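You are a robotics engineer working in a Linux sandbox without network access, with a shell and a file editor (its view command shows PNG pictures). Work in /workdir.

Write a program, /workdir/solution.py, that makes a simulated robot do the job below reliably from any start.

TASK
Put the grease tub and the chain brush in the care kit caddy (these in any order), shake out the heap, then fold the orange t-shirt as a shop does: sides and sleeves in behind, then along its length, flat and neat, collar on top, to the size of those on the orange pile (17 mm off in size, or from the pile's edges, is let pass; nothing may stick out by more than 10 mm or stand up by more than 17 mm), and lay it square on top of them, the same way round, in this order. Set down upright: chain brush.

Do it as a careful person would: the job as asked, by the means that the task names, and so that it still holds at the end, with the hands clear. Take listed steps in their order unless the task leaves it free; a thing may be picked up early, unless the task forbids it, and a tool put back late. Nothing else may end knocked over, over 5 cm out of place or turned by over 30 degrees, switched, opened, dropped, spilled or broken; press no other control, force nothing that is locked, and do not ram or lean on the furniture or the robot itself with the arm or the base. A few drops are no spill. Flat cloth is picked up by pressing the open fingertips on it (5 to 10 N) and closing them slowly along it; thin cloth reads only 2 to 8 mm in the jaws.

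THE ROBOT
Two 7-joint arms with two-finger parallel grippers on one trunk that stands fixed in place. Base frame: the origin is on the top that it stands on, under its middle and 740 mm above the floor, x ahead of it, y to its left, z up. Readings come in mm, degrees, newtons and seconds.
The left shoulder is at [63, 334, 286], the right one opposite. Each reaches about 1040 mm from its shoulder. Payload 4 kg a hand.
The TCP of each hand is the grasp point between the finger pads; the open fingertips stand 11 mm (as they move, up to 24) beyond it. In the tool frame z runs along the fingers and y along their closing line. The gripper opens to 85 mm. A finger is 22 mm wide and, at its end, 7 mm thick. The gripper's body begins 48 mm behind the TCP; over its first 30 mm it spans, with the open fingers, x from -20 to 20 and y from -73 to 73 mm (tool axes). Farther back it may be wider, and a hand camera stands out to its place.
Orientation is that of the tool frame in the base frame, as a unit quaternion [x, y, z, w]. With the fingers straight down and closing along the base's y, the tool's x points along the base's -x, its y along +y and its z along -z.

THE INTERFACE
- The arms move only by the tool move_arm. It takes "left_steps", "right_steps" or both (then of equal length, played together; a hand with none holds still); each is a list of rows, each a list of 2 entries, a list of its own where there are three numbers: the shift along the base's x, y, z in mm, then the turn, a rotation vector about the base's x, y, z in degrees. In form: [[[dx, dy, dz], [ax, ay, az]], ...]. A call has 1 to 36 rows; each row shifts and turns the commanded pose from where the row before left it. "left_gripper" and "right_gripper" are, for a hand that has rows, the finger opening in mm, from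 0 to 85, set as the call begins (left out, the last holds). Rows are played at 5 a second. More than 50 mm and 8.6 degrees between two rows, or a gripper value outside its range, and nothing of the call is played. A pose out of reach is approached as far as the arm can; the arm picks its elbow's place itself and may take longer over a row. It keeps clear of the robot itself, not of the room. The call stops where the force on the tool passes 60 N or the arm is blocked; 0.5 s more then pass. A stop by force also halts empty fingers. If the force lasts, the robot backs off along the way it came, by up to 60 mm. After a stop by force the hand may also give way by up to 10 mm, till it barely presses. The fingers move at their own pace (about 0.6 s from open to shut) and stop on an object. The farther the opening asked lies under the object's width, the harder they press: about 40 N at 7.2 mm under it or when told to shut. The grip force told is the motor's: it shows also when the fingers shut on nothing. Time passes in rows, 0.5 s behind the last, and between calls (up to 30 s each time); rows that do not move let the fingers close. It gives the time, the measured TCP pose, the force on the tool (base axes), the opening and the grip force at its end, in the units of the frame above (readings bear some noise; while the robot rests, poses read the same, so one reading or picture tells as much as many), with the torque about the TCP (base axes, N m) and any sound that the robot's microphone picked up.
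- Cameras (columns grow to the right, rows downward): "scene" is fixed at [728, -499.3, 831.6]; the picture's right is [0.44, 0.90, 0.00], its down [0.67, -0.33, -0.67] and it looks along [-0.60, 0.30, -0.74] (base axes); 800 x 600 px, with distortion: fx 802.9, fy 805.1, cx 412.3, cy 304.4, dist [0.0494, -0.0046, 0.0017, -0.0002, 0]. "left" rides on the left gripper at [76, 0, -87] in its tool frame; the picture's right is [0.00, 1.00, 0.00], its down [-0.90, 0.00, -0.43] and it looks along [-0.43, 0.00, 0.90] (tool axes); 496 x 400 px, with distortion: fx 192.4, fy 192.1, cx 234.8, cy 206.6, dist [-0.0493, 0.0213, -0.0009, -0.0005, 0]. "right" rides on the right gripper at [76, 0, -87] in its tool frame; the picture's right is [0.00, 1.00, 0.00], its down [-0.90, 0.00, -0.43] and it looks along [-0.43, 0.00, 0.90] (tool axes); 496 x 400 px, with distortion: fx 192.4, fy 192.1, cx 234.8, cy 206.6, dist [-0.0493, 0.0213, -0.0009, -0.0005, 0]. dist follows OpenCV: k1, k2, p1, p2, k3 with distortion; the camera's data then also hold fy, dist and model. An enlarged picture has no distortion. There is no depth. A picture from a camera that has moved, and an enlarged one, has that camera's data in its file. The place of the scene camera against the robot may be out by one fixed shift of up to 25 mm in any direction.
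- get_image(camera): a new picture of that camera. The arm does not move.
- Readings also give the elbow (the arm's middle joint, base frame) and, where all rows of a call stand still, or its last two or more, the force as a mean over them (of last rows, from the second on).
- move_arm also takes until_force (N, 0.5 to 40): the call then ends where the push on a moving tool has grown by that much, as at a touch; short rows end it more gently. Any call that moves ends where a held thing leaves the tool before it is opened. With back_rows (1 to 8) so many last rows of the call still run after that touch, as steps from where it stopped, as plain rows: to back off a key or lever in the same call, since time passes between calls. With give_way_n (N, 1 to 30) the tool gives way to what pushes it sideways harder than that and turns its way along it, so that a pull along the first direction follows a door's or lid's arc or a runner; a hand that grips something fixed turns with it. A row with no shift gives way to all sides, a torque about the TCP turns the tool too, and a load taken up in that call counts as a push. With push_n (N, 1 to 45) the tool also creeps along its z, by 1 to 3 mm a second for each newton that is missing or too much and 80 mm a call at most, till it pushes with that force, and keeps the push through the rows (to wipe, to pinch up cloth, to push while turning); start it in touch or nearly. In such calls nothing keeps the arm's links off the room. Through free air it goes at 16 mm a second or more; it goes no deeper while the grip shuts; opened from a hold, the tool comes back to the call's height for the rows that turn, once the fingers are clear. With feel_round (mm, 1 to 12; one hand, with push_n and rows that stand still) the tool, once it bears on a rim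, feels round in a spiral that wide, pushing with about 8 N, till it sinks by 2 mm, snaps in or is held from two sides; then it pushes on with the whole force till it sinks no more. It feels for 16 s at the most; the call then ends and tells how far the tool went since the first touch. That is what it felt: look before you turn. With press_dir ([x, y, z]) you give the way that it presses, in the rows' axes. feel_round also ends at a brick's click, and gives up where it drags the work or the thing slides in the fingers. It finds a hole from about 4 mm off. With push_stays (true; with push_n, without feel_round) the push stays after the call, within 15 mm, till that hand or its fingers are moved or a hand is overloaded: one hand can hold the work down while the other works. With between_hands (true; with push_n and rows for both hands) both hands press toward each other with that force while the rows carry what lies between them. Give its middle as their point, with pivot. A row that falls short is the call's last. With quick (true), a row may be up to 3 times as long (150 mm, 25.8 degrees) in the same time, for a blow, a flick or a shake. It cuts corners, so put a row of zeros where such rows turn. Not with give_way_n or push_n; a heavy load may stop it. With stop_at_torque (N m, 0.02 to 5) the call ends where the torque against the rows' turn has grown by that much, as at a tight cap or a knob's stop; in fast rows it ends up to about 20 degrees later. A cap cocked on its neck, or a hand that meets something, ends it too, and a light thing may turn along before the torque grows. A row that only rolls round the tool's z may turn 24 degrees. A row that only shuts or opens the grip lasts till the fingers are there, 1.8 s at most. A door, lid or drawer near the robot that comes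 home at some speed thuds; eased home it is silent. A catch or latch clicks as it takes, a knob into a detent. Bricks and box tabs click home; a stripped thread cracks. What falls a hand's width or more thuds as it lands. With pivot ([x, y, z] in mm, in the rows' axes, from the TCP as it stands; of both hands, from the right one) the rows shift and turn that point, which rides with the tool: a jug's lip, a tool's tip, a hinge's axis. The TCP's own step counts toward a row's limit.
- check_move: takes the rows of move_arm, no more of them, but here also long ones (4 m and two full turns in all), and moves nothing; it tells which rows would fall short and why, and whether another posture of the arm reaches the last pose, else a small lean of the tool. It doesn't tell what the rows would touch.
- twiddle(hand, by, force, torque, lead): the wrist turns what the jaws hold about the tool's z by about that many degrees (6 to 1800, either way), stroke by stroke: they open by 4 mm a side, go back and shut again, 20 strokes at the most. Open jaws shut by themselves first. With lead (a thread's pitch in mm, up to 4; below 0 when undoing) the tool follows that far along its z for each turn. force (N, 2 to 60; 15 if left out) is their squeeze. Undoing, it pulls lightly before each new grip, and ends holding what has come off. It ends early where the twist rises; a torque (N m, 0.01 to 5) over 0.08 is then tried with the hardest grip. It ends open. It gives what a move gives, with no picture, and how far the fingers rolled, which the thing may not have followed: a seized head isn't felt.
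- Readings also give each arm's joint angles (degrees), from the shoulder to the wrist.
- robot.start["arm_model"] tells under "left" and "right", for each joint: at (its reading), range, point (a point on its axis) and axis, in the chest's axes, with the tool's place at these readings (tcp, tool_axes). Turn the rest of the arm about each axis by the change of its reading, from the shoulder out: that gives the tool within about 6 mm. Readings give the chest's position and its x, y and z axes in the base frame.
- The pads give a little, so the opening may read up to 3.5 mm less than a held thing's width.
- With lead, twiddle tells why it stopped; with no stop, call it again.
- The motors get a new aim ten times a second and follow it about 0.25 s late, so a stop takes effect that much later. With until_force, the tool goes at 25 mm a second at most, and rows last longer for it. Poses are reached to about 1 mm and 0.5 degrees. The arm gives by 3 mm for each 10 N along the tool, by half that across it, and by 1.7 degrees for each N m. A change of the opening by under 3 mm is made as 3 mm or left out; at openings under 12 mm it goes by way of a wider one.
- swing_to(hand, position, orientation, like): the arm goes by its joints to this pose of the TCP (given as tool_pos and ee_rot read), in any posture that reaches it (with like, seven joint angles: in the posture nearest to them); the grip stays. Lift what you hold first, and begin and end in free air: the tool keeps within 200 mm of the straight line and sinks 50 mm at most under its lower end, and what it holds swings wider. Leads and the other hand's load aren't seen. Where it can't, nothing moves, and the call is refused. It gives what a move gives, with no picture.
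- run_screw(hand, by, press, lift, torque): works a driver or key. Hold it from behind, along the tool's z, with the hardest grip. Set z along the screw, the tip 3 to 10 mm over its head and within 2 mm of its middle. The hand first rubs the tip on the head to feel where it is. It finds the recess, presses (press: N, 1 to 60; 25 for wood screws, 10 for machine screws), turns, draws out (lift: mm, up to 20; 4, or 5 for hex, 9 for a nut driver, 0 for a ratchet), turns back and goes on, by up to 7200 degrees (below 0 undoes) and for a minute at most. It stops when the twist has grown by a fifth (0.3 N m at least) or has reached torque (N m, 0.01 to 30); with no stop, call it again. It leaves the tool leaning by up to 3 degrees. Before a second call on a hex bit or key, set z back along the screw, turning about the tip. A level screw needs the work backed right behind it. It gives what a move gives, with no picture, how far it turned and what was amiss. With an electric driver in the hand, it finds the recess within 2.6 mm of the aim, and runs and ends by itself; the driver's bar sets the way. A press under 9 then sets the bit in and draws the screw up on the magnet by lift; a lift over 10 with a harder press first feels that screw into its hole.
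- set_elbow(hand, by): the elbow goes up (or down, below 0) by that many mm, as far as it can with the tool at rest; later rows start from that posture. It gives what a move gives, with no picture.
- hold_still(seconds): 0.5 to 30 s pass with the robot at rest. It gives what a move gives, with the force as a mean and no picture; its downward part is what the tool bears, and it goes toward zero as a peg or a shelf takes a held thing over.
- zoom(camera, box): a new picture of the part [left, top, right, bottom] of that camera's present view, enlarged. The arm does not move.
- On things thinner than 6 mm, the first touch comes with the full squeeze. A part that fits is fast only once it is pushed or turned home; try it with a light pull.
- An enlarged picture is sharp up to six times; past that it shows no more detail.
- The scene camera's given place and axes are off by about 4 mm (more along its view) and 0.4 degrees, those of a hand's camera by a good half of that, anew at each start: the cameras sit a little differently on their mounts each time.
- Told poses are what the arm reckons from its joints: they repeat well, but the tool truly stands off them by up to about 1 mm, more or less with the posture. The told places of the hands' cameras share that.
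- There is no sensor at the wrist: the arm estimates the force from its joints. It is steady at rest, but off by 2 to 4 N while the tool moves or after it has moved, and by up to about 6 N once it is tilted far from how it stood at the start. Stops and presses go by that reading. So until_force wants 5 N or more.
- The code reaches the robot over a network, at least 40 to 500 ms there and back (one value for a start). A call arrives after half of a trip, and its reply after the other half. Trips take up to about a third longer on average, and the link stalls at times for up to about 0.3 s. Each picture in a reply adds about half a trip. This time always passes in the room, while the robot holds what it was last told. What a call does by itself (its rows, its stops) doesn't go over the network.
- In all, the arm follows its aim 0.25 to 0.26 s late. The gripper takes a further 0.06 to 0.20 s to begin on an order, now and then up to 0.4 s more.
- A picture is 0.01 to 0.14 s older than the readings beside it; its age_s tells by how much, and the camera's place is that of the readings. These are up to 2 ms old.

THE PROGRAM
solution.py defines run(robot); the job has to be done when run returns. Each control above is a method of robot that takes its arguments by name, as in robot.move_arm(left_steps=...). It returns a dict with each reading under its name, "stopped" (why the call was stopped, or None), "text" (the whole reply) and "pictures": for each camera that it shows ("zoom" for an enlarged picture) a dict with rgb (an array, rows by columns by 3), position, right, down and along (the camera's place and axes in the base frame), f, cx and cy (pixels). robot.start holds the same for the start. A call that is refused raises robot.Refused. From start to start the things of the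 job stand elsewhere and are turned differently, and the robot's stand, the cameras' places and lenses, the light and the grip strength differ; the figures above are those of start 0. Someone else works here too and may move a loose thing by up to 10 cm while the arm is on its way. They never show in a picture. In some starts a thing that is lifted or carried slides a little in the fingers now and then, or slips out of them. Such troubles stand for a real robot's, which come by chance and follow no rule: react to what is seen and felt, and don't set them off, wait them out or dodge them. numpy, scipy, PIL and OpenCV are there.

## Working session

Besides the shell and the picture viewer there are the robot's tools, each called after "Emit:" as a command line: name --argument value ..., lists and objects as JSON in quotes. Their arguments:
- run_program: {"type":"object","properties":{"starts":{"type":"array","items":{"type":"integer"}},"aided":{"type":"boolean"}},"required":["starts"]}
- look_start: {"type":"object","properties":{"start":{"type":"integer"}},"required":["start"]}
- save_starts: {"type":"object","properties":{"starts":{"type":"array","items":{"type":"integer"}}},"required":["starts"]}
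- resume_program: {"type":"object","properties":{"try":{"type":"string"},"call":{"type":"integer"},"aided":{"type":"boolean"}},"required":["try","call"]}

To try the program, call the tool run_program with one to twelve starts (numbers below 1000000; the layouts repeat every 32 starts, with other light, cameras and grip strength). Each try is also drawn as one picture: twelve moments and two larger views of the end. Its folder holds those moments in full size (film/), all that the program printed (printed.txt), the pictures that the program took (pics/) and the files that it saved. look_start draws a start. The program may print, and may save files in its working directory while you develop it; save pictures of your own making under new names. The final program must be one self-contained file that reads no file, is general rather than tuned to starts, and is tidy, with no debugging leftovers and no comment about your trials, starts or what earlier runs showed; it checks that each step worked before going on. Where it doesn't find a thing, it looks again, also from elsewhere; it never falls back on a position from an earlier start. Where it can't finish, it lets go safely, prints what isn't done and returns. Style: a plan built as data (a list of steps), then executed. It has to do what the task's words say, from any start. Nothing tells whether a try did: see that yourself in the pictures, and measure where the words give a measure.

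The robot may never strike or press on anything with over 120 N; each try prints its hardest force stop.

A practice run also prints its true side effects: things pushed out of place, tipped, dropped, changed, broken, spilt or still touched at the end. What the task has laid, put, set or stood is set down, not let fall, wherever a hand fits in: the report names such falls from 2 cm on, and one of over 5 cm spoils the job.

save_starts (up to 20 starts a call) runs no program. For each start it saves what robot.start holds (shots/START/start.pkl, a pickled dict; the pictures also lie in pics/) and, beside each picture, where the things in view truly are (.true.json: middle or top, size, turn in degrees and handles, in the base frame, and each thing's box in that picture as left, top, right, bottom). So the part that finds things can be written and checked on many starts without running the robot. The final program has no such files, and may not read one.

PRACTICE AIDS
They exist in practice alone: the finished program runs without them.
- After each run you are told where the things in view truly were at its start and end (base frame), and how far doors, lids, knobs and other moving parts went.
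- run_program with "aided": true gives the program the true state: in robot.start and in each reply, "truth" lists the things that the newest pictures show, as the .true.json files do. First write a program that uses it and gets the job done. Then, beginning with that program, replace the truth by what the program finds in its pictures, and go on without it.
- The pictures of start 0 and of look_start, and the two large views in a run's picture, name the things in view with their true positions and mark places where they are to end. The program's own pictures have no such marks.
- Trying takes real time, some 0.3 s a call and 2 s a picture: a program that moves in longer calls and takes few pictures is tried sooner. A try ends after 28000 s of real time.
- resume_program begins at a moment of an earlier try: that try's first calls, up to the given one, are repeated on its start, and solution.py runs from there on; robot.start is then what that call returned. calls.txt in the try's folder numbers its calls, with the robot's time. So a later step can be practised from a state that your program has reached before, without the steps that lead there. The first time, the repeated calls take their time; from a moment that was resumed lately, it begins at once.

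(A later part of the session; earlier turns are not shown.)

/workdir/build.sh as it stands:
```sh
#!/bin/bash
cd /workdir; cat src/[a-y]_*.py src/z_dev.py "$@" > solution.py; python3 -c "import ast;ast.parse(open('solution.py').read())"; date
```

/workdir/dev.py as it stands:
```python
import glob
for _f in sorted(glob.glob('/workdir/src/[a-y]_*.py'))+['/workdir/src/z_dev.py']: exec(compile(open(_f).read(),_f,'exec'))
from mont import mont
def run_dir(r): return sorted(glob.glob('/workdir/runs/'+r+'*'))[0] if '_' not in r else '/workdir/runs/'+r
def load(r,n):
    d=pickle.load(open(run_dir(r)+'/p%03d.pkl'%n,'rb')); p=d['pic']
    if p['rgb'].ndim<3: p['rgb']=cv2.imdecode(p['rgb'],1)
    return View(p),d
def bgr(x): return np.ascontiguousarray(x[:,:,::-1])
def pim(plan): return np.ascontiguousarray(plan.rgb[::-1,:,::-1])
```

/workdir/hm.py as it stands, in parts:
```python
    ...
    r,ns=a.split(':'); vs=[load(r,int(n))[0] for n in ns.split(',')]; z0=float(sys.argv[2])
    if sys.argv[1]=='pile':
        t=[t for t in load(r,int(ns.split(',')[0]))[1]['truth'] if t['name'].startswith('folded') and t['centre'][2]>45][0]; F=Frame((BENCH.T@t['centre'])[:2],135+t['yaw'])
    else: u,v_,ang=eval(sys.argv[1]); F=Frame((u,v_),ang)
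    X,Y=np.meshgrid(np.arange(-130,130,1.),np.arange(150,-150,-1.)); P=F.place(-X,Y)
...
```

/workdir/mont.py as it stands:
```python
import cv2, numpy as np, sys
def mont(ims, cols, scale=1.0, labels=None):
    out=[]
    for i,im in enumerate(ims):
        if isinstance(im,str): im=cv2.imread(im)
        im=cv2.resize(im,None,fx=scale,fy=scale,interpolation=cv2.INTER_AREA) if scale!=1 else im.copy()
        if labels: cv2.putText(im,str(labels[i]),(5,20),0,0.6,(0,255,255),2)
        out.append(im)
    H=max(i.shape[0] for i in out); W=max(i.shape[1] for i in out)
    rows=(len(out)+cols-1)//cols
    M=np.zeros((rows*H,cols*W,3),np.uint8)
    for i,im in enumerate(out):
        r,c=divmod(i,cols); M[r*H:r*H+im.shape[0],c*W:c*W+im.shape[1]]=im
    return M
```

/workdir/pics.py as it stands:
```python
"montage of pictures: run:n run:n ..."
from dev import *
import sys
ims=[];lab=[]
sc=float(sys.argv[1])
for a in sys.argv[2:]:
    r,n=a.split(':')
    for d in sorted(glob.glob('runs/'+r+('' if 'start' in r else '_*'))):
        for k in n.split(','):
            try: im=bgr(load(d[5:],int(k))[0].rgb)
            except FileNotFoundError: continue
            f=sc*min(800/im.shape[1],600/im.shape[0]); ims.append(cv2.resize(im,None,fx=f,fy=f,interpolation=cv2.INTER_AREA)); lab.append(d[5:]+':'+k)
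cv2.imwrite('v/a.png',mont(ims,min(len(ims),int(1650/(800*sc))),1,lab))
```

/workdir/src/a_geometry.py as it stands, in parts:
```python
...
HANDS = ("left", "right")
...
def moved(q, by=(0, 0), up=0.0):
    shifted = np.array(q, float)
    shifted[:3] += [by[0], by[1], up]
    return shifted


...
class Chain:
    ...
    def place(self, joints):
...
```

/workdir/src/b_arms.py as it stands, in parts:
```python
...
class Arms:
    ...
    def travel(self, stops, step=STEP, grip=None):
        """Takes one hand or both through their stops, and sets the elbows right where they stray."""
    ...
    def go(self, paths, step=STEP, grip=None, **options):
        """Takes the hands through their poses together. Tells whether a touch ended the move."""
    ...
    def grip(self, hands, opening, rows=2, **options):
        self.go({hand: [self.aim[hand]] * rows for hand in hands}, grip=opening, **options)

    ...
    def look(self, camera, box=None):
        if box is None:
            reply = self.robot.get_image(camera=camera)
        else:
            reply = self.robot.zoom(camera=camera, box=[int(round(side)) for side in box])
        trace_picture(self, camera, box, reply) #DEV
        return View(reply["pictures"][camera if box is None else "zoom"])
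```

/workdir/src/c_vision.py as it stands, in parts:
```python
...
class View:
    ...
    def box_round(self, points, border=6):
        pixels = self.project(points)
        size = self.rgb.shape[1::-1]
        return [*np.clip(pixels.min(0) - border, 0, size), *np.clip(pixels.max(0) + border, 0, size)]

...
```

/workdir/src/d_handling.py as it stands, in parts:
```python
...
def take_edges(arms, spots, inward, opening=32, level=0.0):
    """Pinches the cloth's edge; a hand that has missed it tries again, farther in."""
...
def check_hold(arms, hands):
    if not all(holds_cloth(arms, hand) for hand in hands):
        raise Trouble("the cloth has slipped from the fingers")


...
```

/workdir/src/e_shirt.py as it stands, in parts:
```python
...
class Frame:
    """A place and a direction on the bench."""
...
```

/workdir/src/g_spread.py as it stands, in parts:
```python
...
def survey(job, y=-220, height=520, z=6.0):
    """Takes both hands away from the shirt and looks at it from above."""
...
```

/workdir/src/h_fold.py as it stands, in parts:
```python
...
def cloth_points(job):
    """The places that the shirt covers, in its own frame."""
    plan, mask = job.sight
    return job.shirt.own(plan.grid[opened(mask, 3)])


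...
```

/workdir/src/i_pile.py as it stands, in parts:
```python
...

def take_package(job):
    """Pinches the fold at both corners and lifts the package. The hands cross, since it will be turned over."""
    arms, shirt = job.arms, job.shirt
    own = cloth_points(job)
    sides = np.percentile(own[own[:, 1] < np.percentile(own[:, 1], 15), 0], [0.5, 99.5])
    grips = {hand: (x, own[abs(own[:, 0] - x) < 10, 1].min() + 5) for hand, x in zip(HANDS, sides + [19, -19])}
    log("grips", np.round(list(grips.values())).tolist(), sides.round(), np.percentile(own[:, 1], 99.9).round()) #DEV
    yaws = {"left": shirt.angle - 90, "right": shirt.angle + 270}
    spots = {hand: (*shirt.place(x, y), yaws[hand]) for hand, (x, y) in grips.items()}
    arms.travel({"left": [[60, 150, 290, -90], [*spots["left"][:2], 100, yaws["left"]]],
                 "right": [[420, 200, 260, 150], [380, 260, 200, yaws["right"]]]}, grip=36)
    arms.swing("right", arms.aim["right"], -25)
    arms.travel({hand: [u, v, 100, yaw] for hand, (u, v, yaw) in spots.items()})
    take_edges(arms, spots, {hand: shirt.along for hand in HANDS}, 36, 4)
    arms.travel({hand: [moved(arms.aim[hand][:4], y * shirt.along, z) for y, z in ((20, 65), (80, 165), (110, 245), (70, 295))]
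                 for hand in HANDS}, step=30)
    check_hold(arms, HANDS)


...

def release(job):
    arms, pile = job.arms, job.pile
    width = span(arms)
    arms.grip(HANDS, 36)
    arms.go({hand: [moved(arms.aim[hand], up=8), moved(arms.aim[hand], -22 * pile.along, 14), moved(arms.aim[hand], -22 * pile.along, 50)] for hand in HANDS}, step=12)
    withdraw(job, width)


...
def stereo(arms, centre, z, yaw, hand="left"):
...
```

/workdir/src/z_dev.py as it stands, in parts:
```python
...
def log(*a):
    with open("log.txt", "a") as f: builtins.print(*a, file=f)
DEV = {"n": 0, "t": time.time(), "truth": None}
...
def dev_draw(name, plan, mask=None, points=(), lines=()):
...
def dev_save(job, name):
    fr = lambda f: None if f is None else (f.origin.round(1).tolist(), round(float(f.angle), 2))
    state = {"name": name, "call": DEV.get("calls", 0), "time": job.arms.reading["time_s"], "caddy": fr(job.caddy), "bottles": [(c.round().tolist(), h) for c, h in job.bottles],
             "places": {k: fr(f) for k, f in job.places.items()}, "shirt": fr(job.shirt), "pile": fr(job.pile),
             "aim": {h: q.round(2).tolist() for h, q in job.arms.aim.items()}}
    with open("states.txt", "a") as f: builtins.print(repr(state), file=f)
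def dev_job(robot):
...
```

View /workdir/v/a.png

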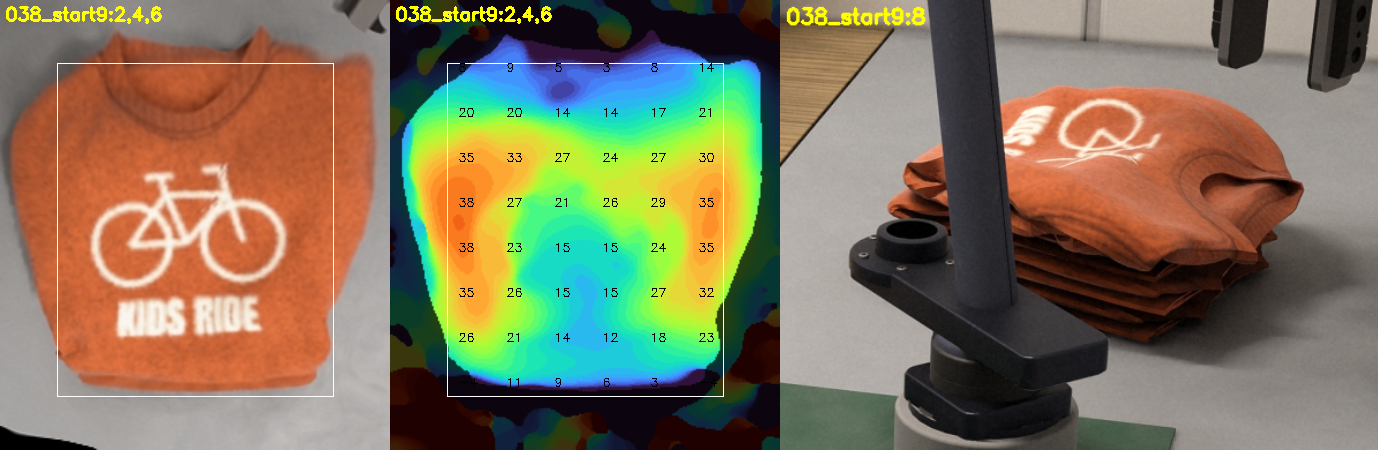

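```bash
cd /workdir && python3 - <<'EOF'
s=open('src/i_pile.py').read()
a=s.index('def take_package'); b=s.index('def release')
s=s[:a]+'''def turn_package(job):
    """Pinches the fold at both corners and turns the package over, so that its chest lies on top."""
    arms, shirt = job.arms, job.shirt
    own = cloth_points(job)
    sides = np.percentile(own[own[:, 1] < np.percentile(own[:, 1], 15), 0], [0.5, 99.5])
    grips = {hand: (x, own[abs(own[:, 0] - x) < 10, 1].min() + 5) for hand, x in zip(HANDS, sides[::-1] + [-19, 19])}
    log("grips", np.round(list(grips.values())).tolist(), sides.round(), np.percentile(own[:, 1], 99.9).round()) #DEV
    yaws = {"left": shirt.angle + 90, "right": shirt.angle + 270}
    spots = {hand: (*shirt.place(x, y), yaws[hand]) for hand, (x, y) in grips.items()}
    arms.travel({"left": [[130, 300, 250, -20], [*spots["left"][:2], 100, yaws["left"]]],
                 "right": [[300, 60, 250, 130], [*spots["right"][:2], 100, yaws["right"]]]}, grip=36)
    take_edges(arms, spots, {hand: shirt.along for hand in HANDS}, 36, 4)
    way = ((-10, 70), (-30, 150), (-50, 205), (-45, 220), (-15, 205), (20, 175), (70, 122), (115, 66), (140, 30), (152, 12))
    arms.travel({hand: [moved(arms.aim[hand][:4], y * shirt.along, z - 4) for y, z in way] for hand in HANDS}, step=40)
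    check_hold(arms, HANDS)
    arms.grip(HANDS, 36)
    arms.go({hand: [moved(arms.aim[hand], up=8), moved(arms.aim[hand], 22 * shirt.along, 14), moved(arms.aim[hand], 22 * shirt.along, 60)] for hand in HANDS}, step=12)
    job.shirt = Frame(shirt.place(sides.mean(), -265), shirt.angle + 180)
    arms.travel({"left": [moved(arms.aim["left"][:4], up=60), [*shirt.place(100, -200), 250, 0]],
                 "right": [moved(arms.aim["right"][:4], up=90), [380, 0, 260, 120]]})
    survey(job, -110, 400, 22)


def lay_on_pile(job):
    pass


'''+s[b:]
open('src/i_pile.py','w').write(s)
EOF
cat > ex17.py <<'EOF'


def run(robot):
    job = dev_job(robot); arms, shirt = job.arms, job.shirt
    survey(job, -120, 400, 12)
    turn_package(job)
    dev_save(job, "turned")
    stereo(arms, job.shirt.place(0, -110), 20, -90)
    arms.look("scene", arms.look("scene").box_round([[*job.shirt.place(a, b), z] for a in (-130, 130) for b in (-250, 30) for z in (0, 50)]))
    log("CENTRE", *job.shirt.place(0, -110).round(), job.shirt.angle)
EOF
./build.sh states_.py ex17.py
cat > look.sh <<'EOF'
#!/bin/bash
# look.sh run first [bench] : relief + scene
rm -f v/a.png v/b.png
if [ -n "$3" ]; then W=$(grep CENTRE runs/$1/log.txt | tail -1 | awk '{print $2","$3","$4}'); Z=0; else W=pile; Z=62; fi
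python3 hm.py " $W" $Z $1:$2,$(($2+2)),$(($2+4)) && cp v/a.png v/b.png && python3 pics.py 0.65 $1:$(($2+6)) && python3 -c "
import cv2,numpy as np
a=cv2.imread('v/b.png');b=cv2.imread('v/a.png');h=a.shape[0];b=cv2.resize(b,None,fx=h/b.shape[0],fy=h/b.shape[0]);cv2.imwrite('v/a.png',np.hstack([a,b]))"
EOF
sed -i "s/if sys.argv\[1\]=='pile':/if sys.argv[1].strip()=='pile':/; s/eval(sys.argv\[1\])/eval(sys.argv[1].strip())/" hm.py
```

```text
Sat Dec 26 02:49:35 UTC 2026
```

Emit:
resume_program --try "030_start9" --call 104 --aided true

```text
start 9: the program crashed; ended at 248 s after 7 calls; force stops 0; side effects: club tee is still touched; picture: runs/039_start9/film.png
truly, at the start (base frame, mm): grease tub middle [285.0, -294.0, 19.0], turned -27.0 degrees; care kit caddy top [304.0, -471.0, 4.0], turned -45.0 degrees; chain brush middle [216.0, -347.0, 18.0], turned -57.0 degrees; orange t-shirt middle [384.0, -10.0, 22.0], its own corners (two of the hem, then the upper outer ends) [[329.0, -1.0, 3.0], [391.0, -8.0, 2.0], [376.0, -80.0, 1.0], [412.0, 110.0, 2.0]], the middle of its top edge [442.0, -7.0, 2.0], 22% lying open; care kit caddy middle [334.0, -441.0, 11.0], turned -45.0 degrees; wash bottle middle [364.0, -206.0, 49.0], turned -45.0 degrees; yellow polishing cloth middle [517.0, -226.0, 16.0], its own corners [[541.0, -240.0, 1.0], [475.0, -301.0, 1.0], [583.0, -285.0, 48.0], [618.0, -148.0, 1.0]], 27% lying open; oil bottle middle [320.0, -250.0, 44.0], turned -45.0 degrees
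truly, at the end (base frame, mm): grease tub middle [354.0, -462.0, 23.0], turned -27.0 degrees; care kit caddy top [304.0, -471.0, 4.0], turned -45.0 degrees; chain brush middle [270.0, -468.0, 22.0], turned -56.0 degrees; orange t-shirt middle [298.0, -19.0, 16.0], its own corners (two of the hem, then the upper outer ends) [[182.0, -51.0, 4.0], [340.0, 30.0, 2.0], [286.0, 26.0, 1.0], [217.0, 12.0, 1.0]], the middle of its top edge [261.0, 96.0, 3.0], 34% lying open; wash bottle middle [364.0, -206.0, 49.0], turned -45.0 degrees; oil bottle middle [320.0, -250.0, 44.0], turned -45.0 degrees; yellow polishing cloth middle [517.0, -226.0, 16.0], its own corners [[541.0, -240.0, 1.0], [475.0, -301.0, 1.0], [583.0, -285.0, 48.0], [618.0, -148.0, 1.0]], 27% lying open; bottle cap middle [177.0, -392.0, 10.0], turned -45.0 degrees; care kit caddy middle [334.0, -441.0, 11.0], turned -45.0 degrees; bottle cap middle [144.0, -426.0, 10.0], turned -45.0 degrees
Traceback (most recent call last):
  File "solution.py", line 1428, in run
    turn_package(job)
    ~~~~~~~~~~~~^^^^^
  File "solution.py", line 1252, in turn_package
    check_hold(arms, HANDS)
    ~~~~~~~~~~^^^^^^^^^^^^^
  File "solution.py", line 679, in check_hold
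    raise Trouble("the cloth has slipped from the fingers")
<run_path>.Trouble: the cloth has slipped from the fingers
```

```bash
cd /workdir; cut -c1-170 runs/039*/log.txt | head -22; ./look.sh 039_start9 6 b
```

```text
resumed 030_start9 lay the shirt on the pile 104 229.3
#105 l 12 r  6 t232.7 [252, 204, 289, -90, 0, 0] e0.4 F [-1, -1, -1] gap 29.7  sw-1 q 57 19 5 81 -1 79 82 
#105 r 12 r  6 t232.7 [449, -41, 260, 20, 0, 0] e1.4 F [0, -1, 2] gap 30.4  sw4 q -23 -9 -16 118 -2 69 -16 
#106 pic 1 left  [[334, 146, 18], [343, 193, 10], [257, 181, 25], [298, 187, 12], [368, 165, 2]] open 0.28 top 45.0
#107 pic 2 left zoom [[334, 146, 18], [343, 193, 10], [257, 181, 25], [298, 187, 12], [368, 165, 2]] open 0.28 top 45.0
grips [[78.0, -219.0], [-72.0, -212.0]] [-91.  97.] -3.0
#108 l 32 r  6 t240.2 [174, 283, 100, 77, 0, -8] e0.9 F [0, -1, 0] gap 35.6  sw-11 q 57 24 27 117 -27 45 -42 
#108 r 32 r  6 t240.2 [146, 136, 100, 256, 0, 0] e0.4 F [0, -1, 2] gap 36.3  sw-25 q 29 31 -50 118 33 46 110 
#109 l  4 r  8 t241.7 [173, 283, 6, 76, 1, -8] e1.6 F [-1, -1, 5] gap 36.0  sw-9 q 48 36 17 122 -39 29 -30 
#109 r  4 r  8 t241.7 [145, 137, 8, 256, 0, 0] e4.8 F [0, -2, 15] gap 37.3  sw-23 q 40 40 -36 123 48 31 97 
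#110 l  2 r 11 t243.1 [174, 283, 8, 77, 0, -8] e2.9 F [1, 0, 7] gap 4.0  sw-9 q 49 36 17 122 -39 29 -30 
#110 r  2 r 11 t243.1 [147, 137, 9, 256, 0, 0] e5.8 F [2, -2, 17] gap 1.3  sw-23 q 40 40 -36 123 48 31 97 
#111 l 19 r 29 t247.7 [320, 248, 14, 77, 0, -8] e1.1 F [-3, -1, 1] gap 3.6  sw-15 q 56 47 21 93 -33 47 -48 
#111 r 19 r 29 t247.7 [293, 100, 11, 256, 3, 2] e0.8 F [0, -1, 1] gap 0.7  sw-16 q 23 33 -29 136 60 22 104 Traceback (most recent call last):
  File "/workdir/hm.py", line 6, in <module>
    r,ns=a.split(':'); vs=[load(r,int(n))[0] for n in ns.split(',')]; z0=float(sys.argv[2])
                           ~~~~^^^^^^^^^^
  File "/workdir/dev.py", line 6, in load
    d=pickle.load(open(run_dir(r)+'/p%03d.pkl'%n,'rb')); p=d['pic']
                  ~~~~^^^^^^^^^^^^^^^^^^^^^^^^^^^^^^^^
FileNotFoundError: [Errno 2] No such file or directory: '/workdir/runs/039_start9/p006.pkl'
```

View /workdir/v/a.png

```text
The path /workdir/v/a.png does not exist. Please provide a valid path.
```

```bash
cd /workdir && python3 -c "
import cv2,glob,numpy as np
a=cv2.imread('runs/039_start9/film.png');h=a.shape[0];b=cv2.imread(sorted(glob.glob('runs/039_start9/film/*'))[-1]);print(b.shape);b=cv2.resize(b[int(b.shape[0]*.25):int(b.shape[0]*.8),int(b.shape[1]*.45):],None,fx=1.3,fy=1.3);b=cv2.resize(b,None,fx=400/b.shape[0],fy=400/b.shape[0]);cv2.imwrite('v/a.png',np.hstack([b,a[600:,700:1220]]))"
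```

```text
(400, 640, 3)
```

View /workdir/v/a.png

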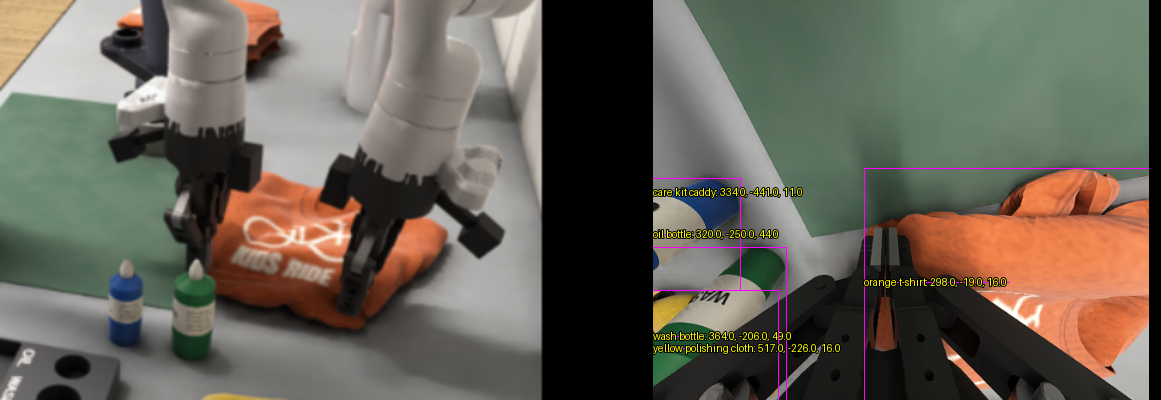

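```bash
cd /workdir && cat > ex18.py <<'EOF'


def shots(arms):
    q = (arms.aim["left"] + arms.aim["right"]) / 2
    arms.look("scene", arms.look("scene").box_round([[q[0] + a, q[1] + b, z] for a in (-130, 130) for b in (-130, 130) for z in (max(q[2] - 260, 0), q[2])]))


def run(robot):
    job = dev_job(robot); arms, shirt = job.arms, job.shirt
    plan, mask = survey(job, -90, 400, 10)
    own = cloth_points(job)
    sides = np.percentile(own[abs(own[:, 1] + 50) < 10, 0], [99.5, 0.5])
    grips = {hand: (x, own[abs(own[:, 0] - x) < 8, 1].max() - 14) for hand, x in zip(HANDS, sides + [-21, 21])}
    log("grips", np.round(list(grips.values())).tolist(), sides.round())
    yaws = {"left": shirt.angle + 90, "right": shirt.angle + 270}
    spots = {hand: (*shirt.place(x, y), yaws[hand]) for hand, (x, y) in grips.items()}
    dev_draw("corners", plan, mask, [s[:2] for s in spots.values()])
    arms.travel({"left": [[230, 300, 250, -20], [*spots["left"][:2], 130, yaws["left"]]],
                 "right": [[330, 60, 250, 130], [*spots["right"][:2], 130, yaws["right"]]]}, grip=42)
    take_edges(arms, spots, {hand: -shirt.along for hand in HANDS}, 42, 1)
    start = {hand: arms.aim[hand][:4].copy() for hand in HANDS}
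    way = lambda *yz: {hand: [moved(start[hand], y * shirt.along, z) for y, z in yz] for hand in HANDS}
    arms.travel(way((-15, 60), (-60, 150), (-90, 210), (-30, 225)), step=30)
    shots(arms)
    arms.travel(way((-20, 185), (-30, 170), (-75, 140), (-130, 100), (-175, 58), (-205, 28), (-218, 8)), step=25)
    shots(arms)
    arms.grip(HANDS, 42)
    arms.go({hand: [moved(arms.aim[hand], up=3), moved(arms.aim[hand], -45 * shirt.along, 3), moved(arms.aim[hand], -50 * shirt.along, 60)] for hand in HANDS}, step=12)
    job.shirt = Frame(shirt.place(sides.mean(), -280), shirt.angle + 180)
    arms.travel({"left": [moved(arms.aim["left"][:4], up=60), [*shirt.place(100, -200), 250, 0]],
                 "right": [moved(arms.aim["right"][:4], up=90), [380, 0, 260, 120]]})
    dev_save(job, "turned")
    stereo(arms, job.shirt.place(0, -110), 20, -90)
    arms.look("scene", arms.look("scene").box_round([[*job.shirt.place(a, b), z] for a in (-130, 130) for b in (-250, 30) for z in (0, 50)]))
    log("CENTRE", *job.shirt.place(0, -110).round(), job.shirt.angle)
EOF
./build.sh states_.py ex18.py
cat > plus.py <<'EOF'
"plus.py run:n,n : append pictures to v/a.png as a second row"
from dev import *
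import sys
a=cv2.imread('v/a.png'); r,ns=sys.argv[1].split(':'); ims=[bgr(load(r,int(n))[0].rgb) for n in ns.split(',')]; ims=[cv2.resize(i,None,fx=330/i.shape[0],fy=330/i.shape[0],interpolation=cv2.INTER_AREA) for i in ims]; b=np.hstack(ims)
if a is not None: w=max(a.shape[1],b.shape[1]); b=np.vstack([np.pad(i,((0,0),(0,w-i.shape[1]),(0,0))) for i in (a,b)])
cv2.imwrite('v/a.png',b)
EOF
```

```text
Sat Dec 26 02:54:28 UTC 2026
```

Emit:
resume_program --try "030_start9" --call 104 --aided true

```text
start 9: the program ran to its end; ended at 273 s after 26 calls; force stops 0; side effects: none; picture: runs/040_start9/film.png
truly, at the start (base frame, mm): grease tub middle [285.0, -294.0, 19.0], turned -27.0 degrees; care kit caddy top [304.0, -471.0, 4.0], turned -45.0 degrees; chain brush middle [216.0, -347.0, 18.0], turned -57.0 degrees; orange t-shirt middle [384.0, -10.0, 22.0], its own corners (two of the hem, then the upper outer ends) [[329.0, -1.0, 3.0], [391.0, -8.0, 2.0], [376.0, -80.0, 1.0], [412.0, 110.0, 2.0]], the middle of its top edge [442.0, -7.0, 2.0], 22% lying open; care kit caddy middle [334.0, -441.0, 11.0], turned -45.0 degrees; wash bottle middle [364.0, -206.0, 49.0], turned -45.0 degrees; yellow polishing cloth middle [517.0, -226.0, 16.0], its own corners [[541.0, -240.0, 1.0], [475.0, -301.0, 1.0], [583.0, -285.0, 48.0], [618.0, -148.0, 1.0]], 27% lying open; oil bottle middle [320.0, -250.0, 44.0], turned -45.0 degrees
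truly, at the end (base frame, mm): grease tub middle [354.0, -462.0, 23.0], turned -27.0 degrees; care kit caddy top [304.0, -471.0, 4.0], turned -45.0 degrees; chain brush middle [270.0, -468.0, 22.0], turned -56.0 degrees; orange t-shirt middle [318.0, -18.0, 19.0], its own corners (two of the hem, then the upper outer ends) [[233.0, 36.0, 13.0], [257.0, 71.0, 18.0], [292.0, -24.0, 23.0], [403.0, -159.0, 8.0]], the middle of its top edge [349.0, 68.0, 28.0], 32% lying open; oil bottle middle [320.0, -250.0, 44.0], turned -45.0 degrees; wash bottle middle [364.0, -206.0, 49.0], turned -45.0 degrees; bottle cap middle [177.0, -392.0, 10.0], turned -45.0 degrees; care kit caddy middle [334.0, -441.0, 11.0], turned -45.0 degrees; bottle cap middle [144.0, -426.0, 10.0], turned -45.0 degrees; yellow polishing cloth middle [517.0, -226.0, 16.0], its own corners [[541.0, -240.0, 1.0], [475.0, -301.0, 1.0], [583.0, -285.0, 48.0], [618.0, -148.0, 1.0]], 27% lying open
```

```bash
cd /workdir; cut -c1-150 runs/040*/log.txt | sed -n 6,26p; ./look.sh 040_start9 8 b; python3 plus.py 040_start9:4,6
```

```text
grips [[79.0, -26.0], [-65.0, -36.0]] [100. -86.]
#108 l 32 r  5 t240.9 [361, 239, 131, 76, -7, -4] e0.9 F [-1, -1, 0] gap 41.9  sw-26 q 63 48 36 67 -29 79 -59 
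#108 r 32 r  5 t240.9 [318, 102, 131, 256, 8, 0] e0.6 F [1, 0, 2] gap 42.2  sw-11 q 13 15 -38 125 24 45 142 
#109 l  5 r  7 t242.7 [361, 240, 4, 77, -2, -3] e2.6 F [-1, -1, 6] gap 42.2  sw-25 q 64 54 32 81 -36 56 -52 
#109 r  5 r  7 t242.7 [315, 104, 5, 256, 6, 4] e4.9 F [-3, 0, 12] gap 44.9  sw-5 q 38 31 -7 139 64 11 102 
#110 l  2 r 23 t245.7 [362, 240, 5, 77, -2, -4] e4.0 F [-1, -1, 7] gap 3.6  sw-25 q 64 54 32 81 -36 56 -52 
#110 r  2 r 23 t245.7 [317, 103, 8, 256, 7, 4] e6.7 F [1, 0, 23] gap 3.6  sw-5 q 37 31 -9 139 63 13 103 
#111 l 16 r 30 t250.4 [332, 247, 227, 77, -6, -11] e0.6 F [-2, -1, 0] gap 3.6  sw-23 q 58 39 35 67 -30 89 -56 
#111 r 16 r 30 t250.4 [288, 108, 226, 256, 4, 0] e1.3 F [-1, -1, 1] gap 3.6  sw-7 q -2 7 -54 113 11 63 154 
#112 pic 3 scene  [[315, 146, 234], [338, 201, 216], [299, 173, 131], [395, 157, 1], [354, 238, 187]] open 0.14 top 253.0
#113 pic 4 scene zoom [[315, 146, 234], [338, 201, 216], [299, 173, 131], [395, 157, 1], [354, 238, 187]] open 0.14 top 253.0
#114 l 18 r 29 t255.1 [149, 291, 11, 77, -6, -11] e1.6 F [0, -2, 0] gap 3.6  sw-17 q 53 39 29 119 -42 43 -24 
#114 r 18 r 29 t255.1 [104, 152, 10, 256, 0, 0] e1.7 F [1, -2, 4] gap 3.6  sw-20 q 49 40 -30 117 38 32 103 
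#115 pic 5 scene  [[129, 194, 13], [141, 250, 33], [214, 192, 23], [392, 177, 7], [185, 293, 25]] open 0.29 top 55.0
#116 pic 6 scene zoom [[129, 194, 13], [141, 250, 33], [214, 192, 23], [392, 177, 7], [186, 292, 25]] open 0.29 top 55.0
#117 l  2 r 11 t257.6 [150, 290, 9, 77, -6, -11] e1.4 F [0, -2, 0] gap 41.6  sw-17 q 53 39 29 119 -42 43 -24 
#117 r  2 r 11 t257.6 [105, 152, 9, 256, 0, 0] e1.9 F [0, -1, 2] gap 42.2  sw-20 q 49 40 -30 117 38 32 103 
#118 l 10 r 10 t260.2 [100, 302, 69, 77, -6, -11] e0.8 F [-1, -2, -3] gap 41.6  sw-15 q 54 28 34 125 -33 46 -27 
#118 r 10 r 10 t260.2 [56, 164, 69, 256, 0, 0] e1.1 F [-1, -1, 0] gap 42.2  sw-23 q 51 37 -37 108 31 45 105 TIGHT {'post': (4, 4)}
#119 l 22 r  3 t265.3 [198, 300, 249, 0, 0, 0] e1.2 F [-2, -1, -3] gap 41.6  sw-8 q 64 13 29 98 -7 69 11 
#119 r 22 r  3 t265.3 [379, 0, 260, 120, 0, 0] e0.9 F [-1, 0, 0] gap 42.2  sw4 q 2 -10 -11 120 -2 70 62 
040_start9:8,10,12 1.3s pct 5,25,50,75,95,99.5 [ 6. 16. 24. 38. 48. 53.]
```

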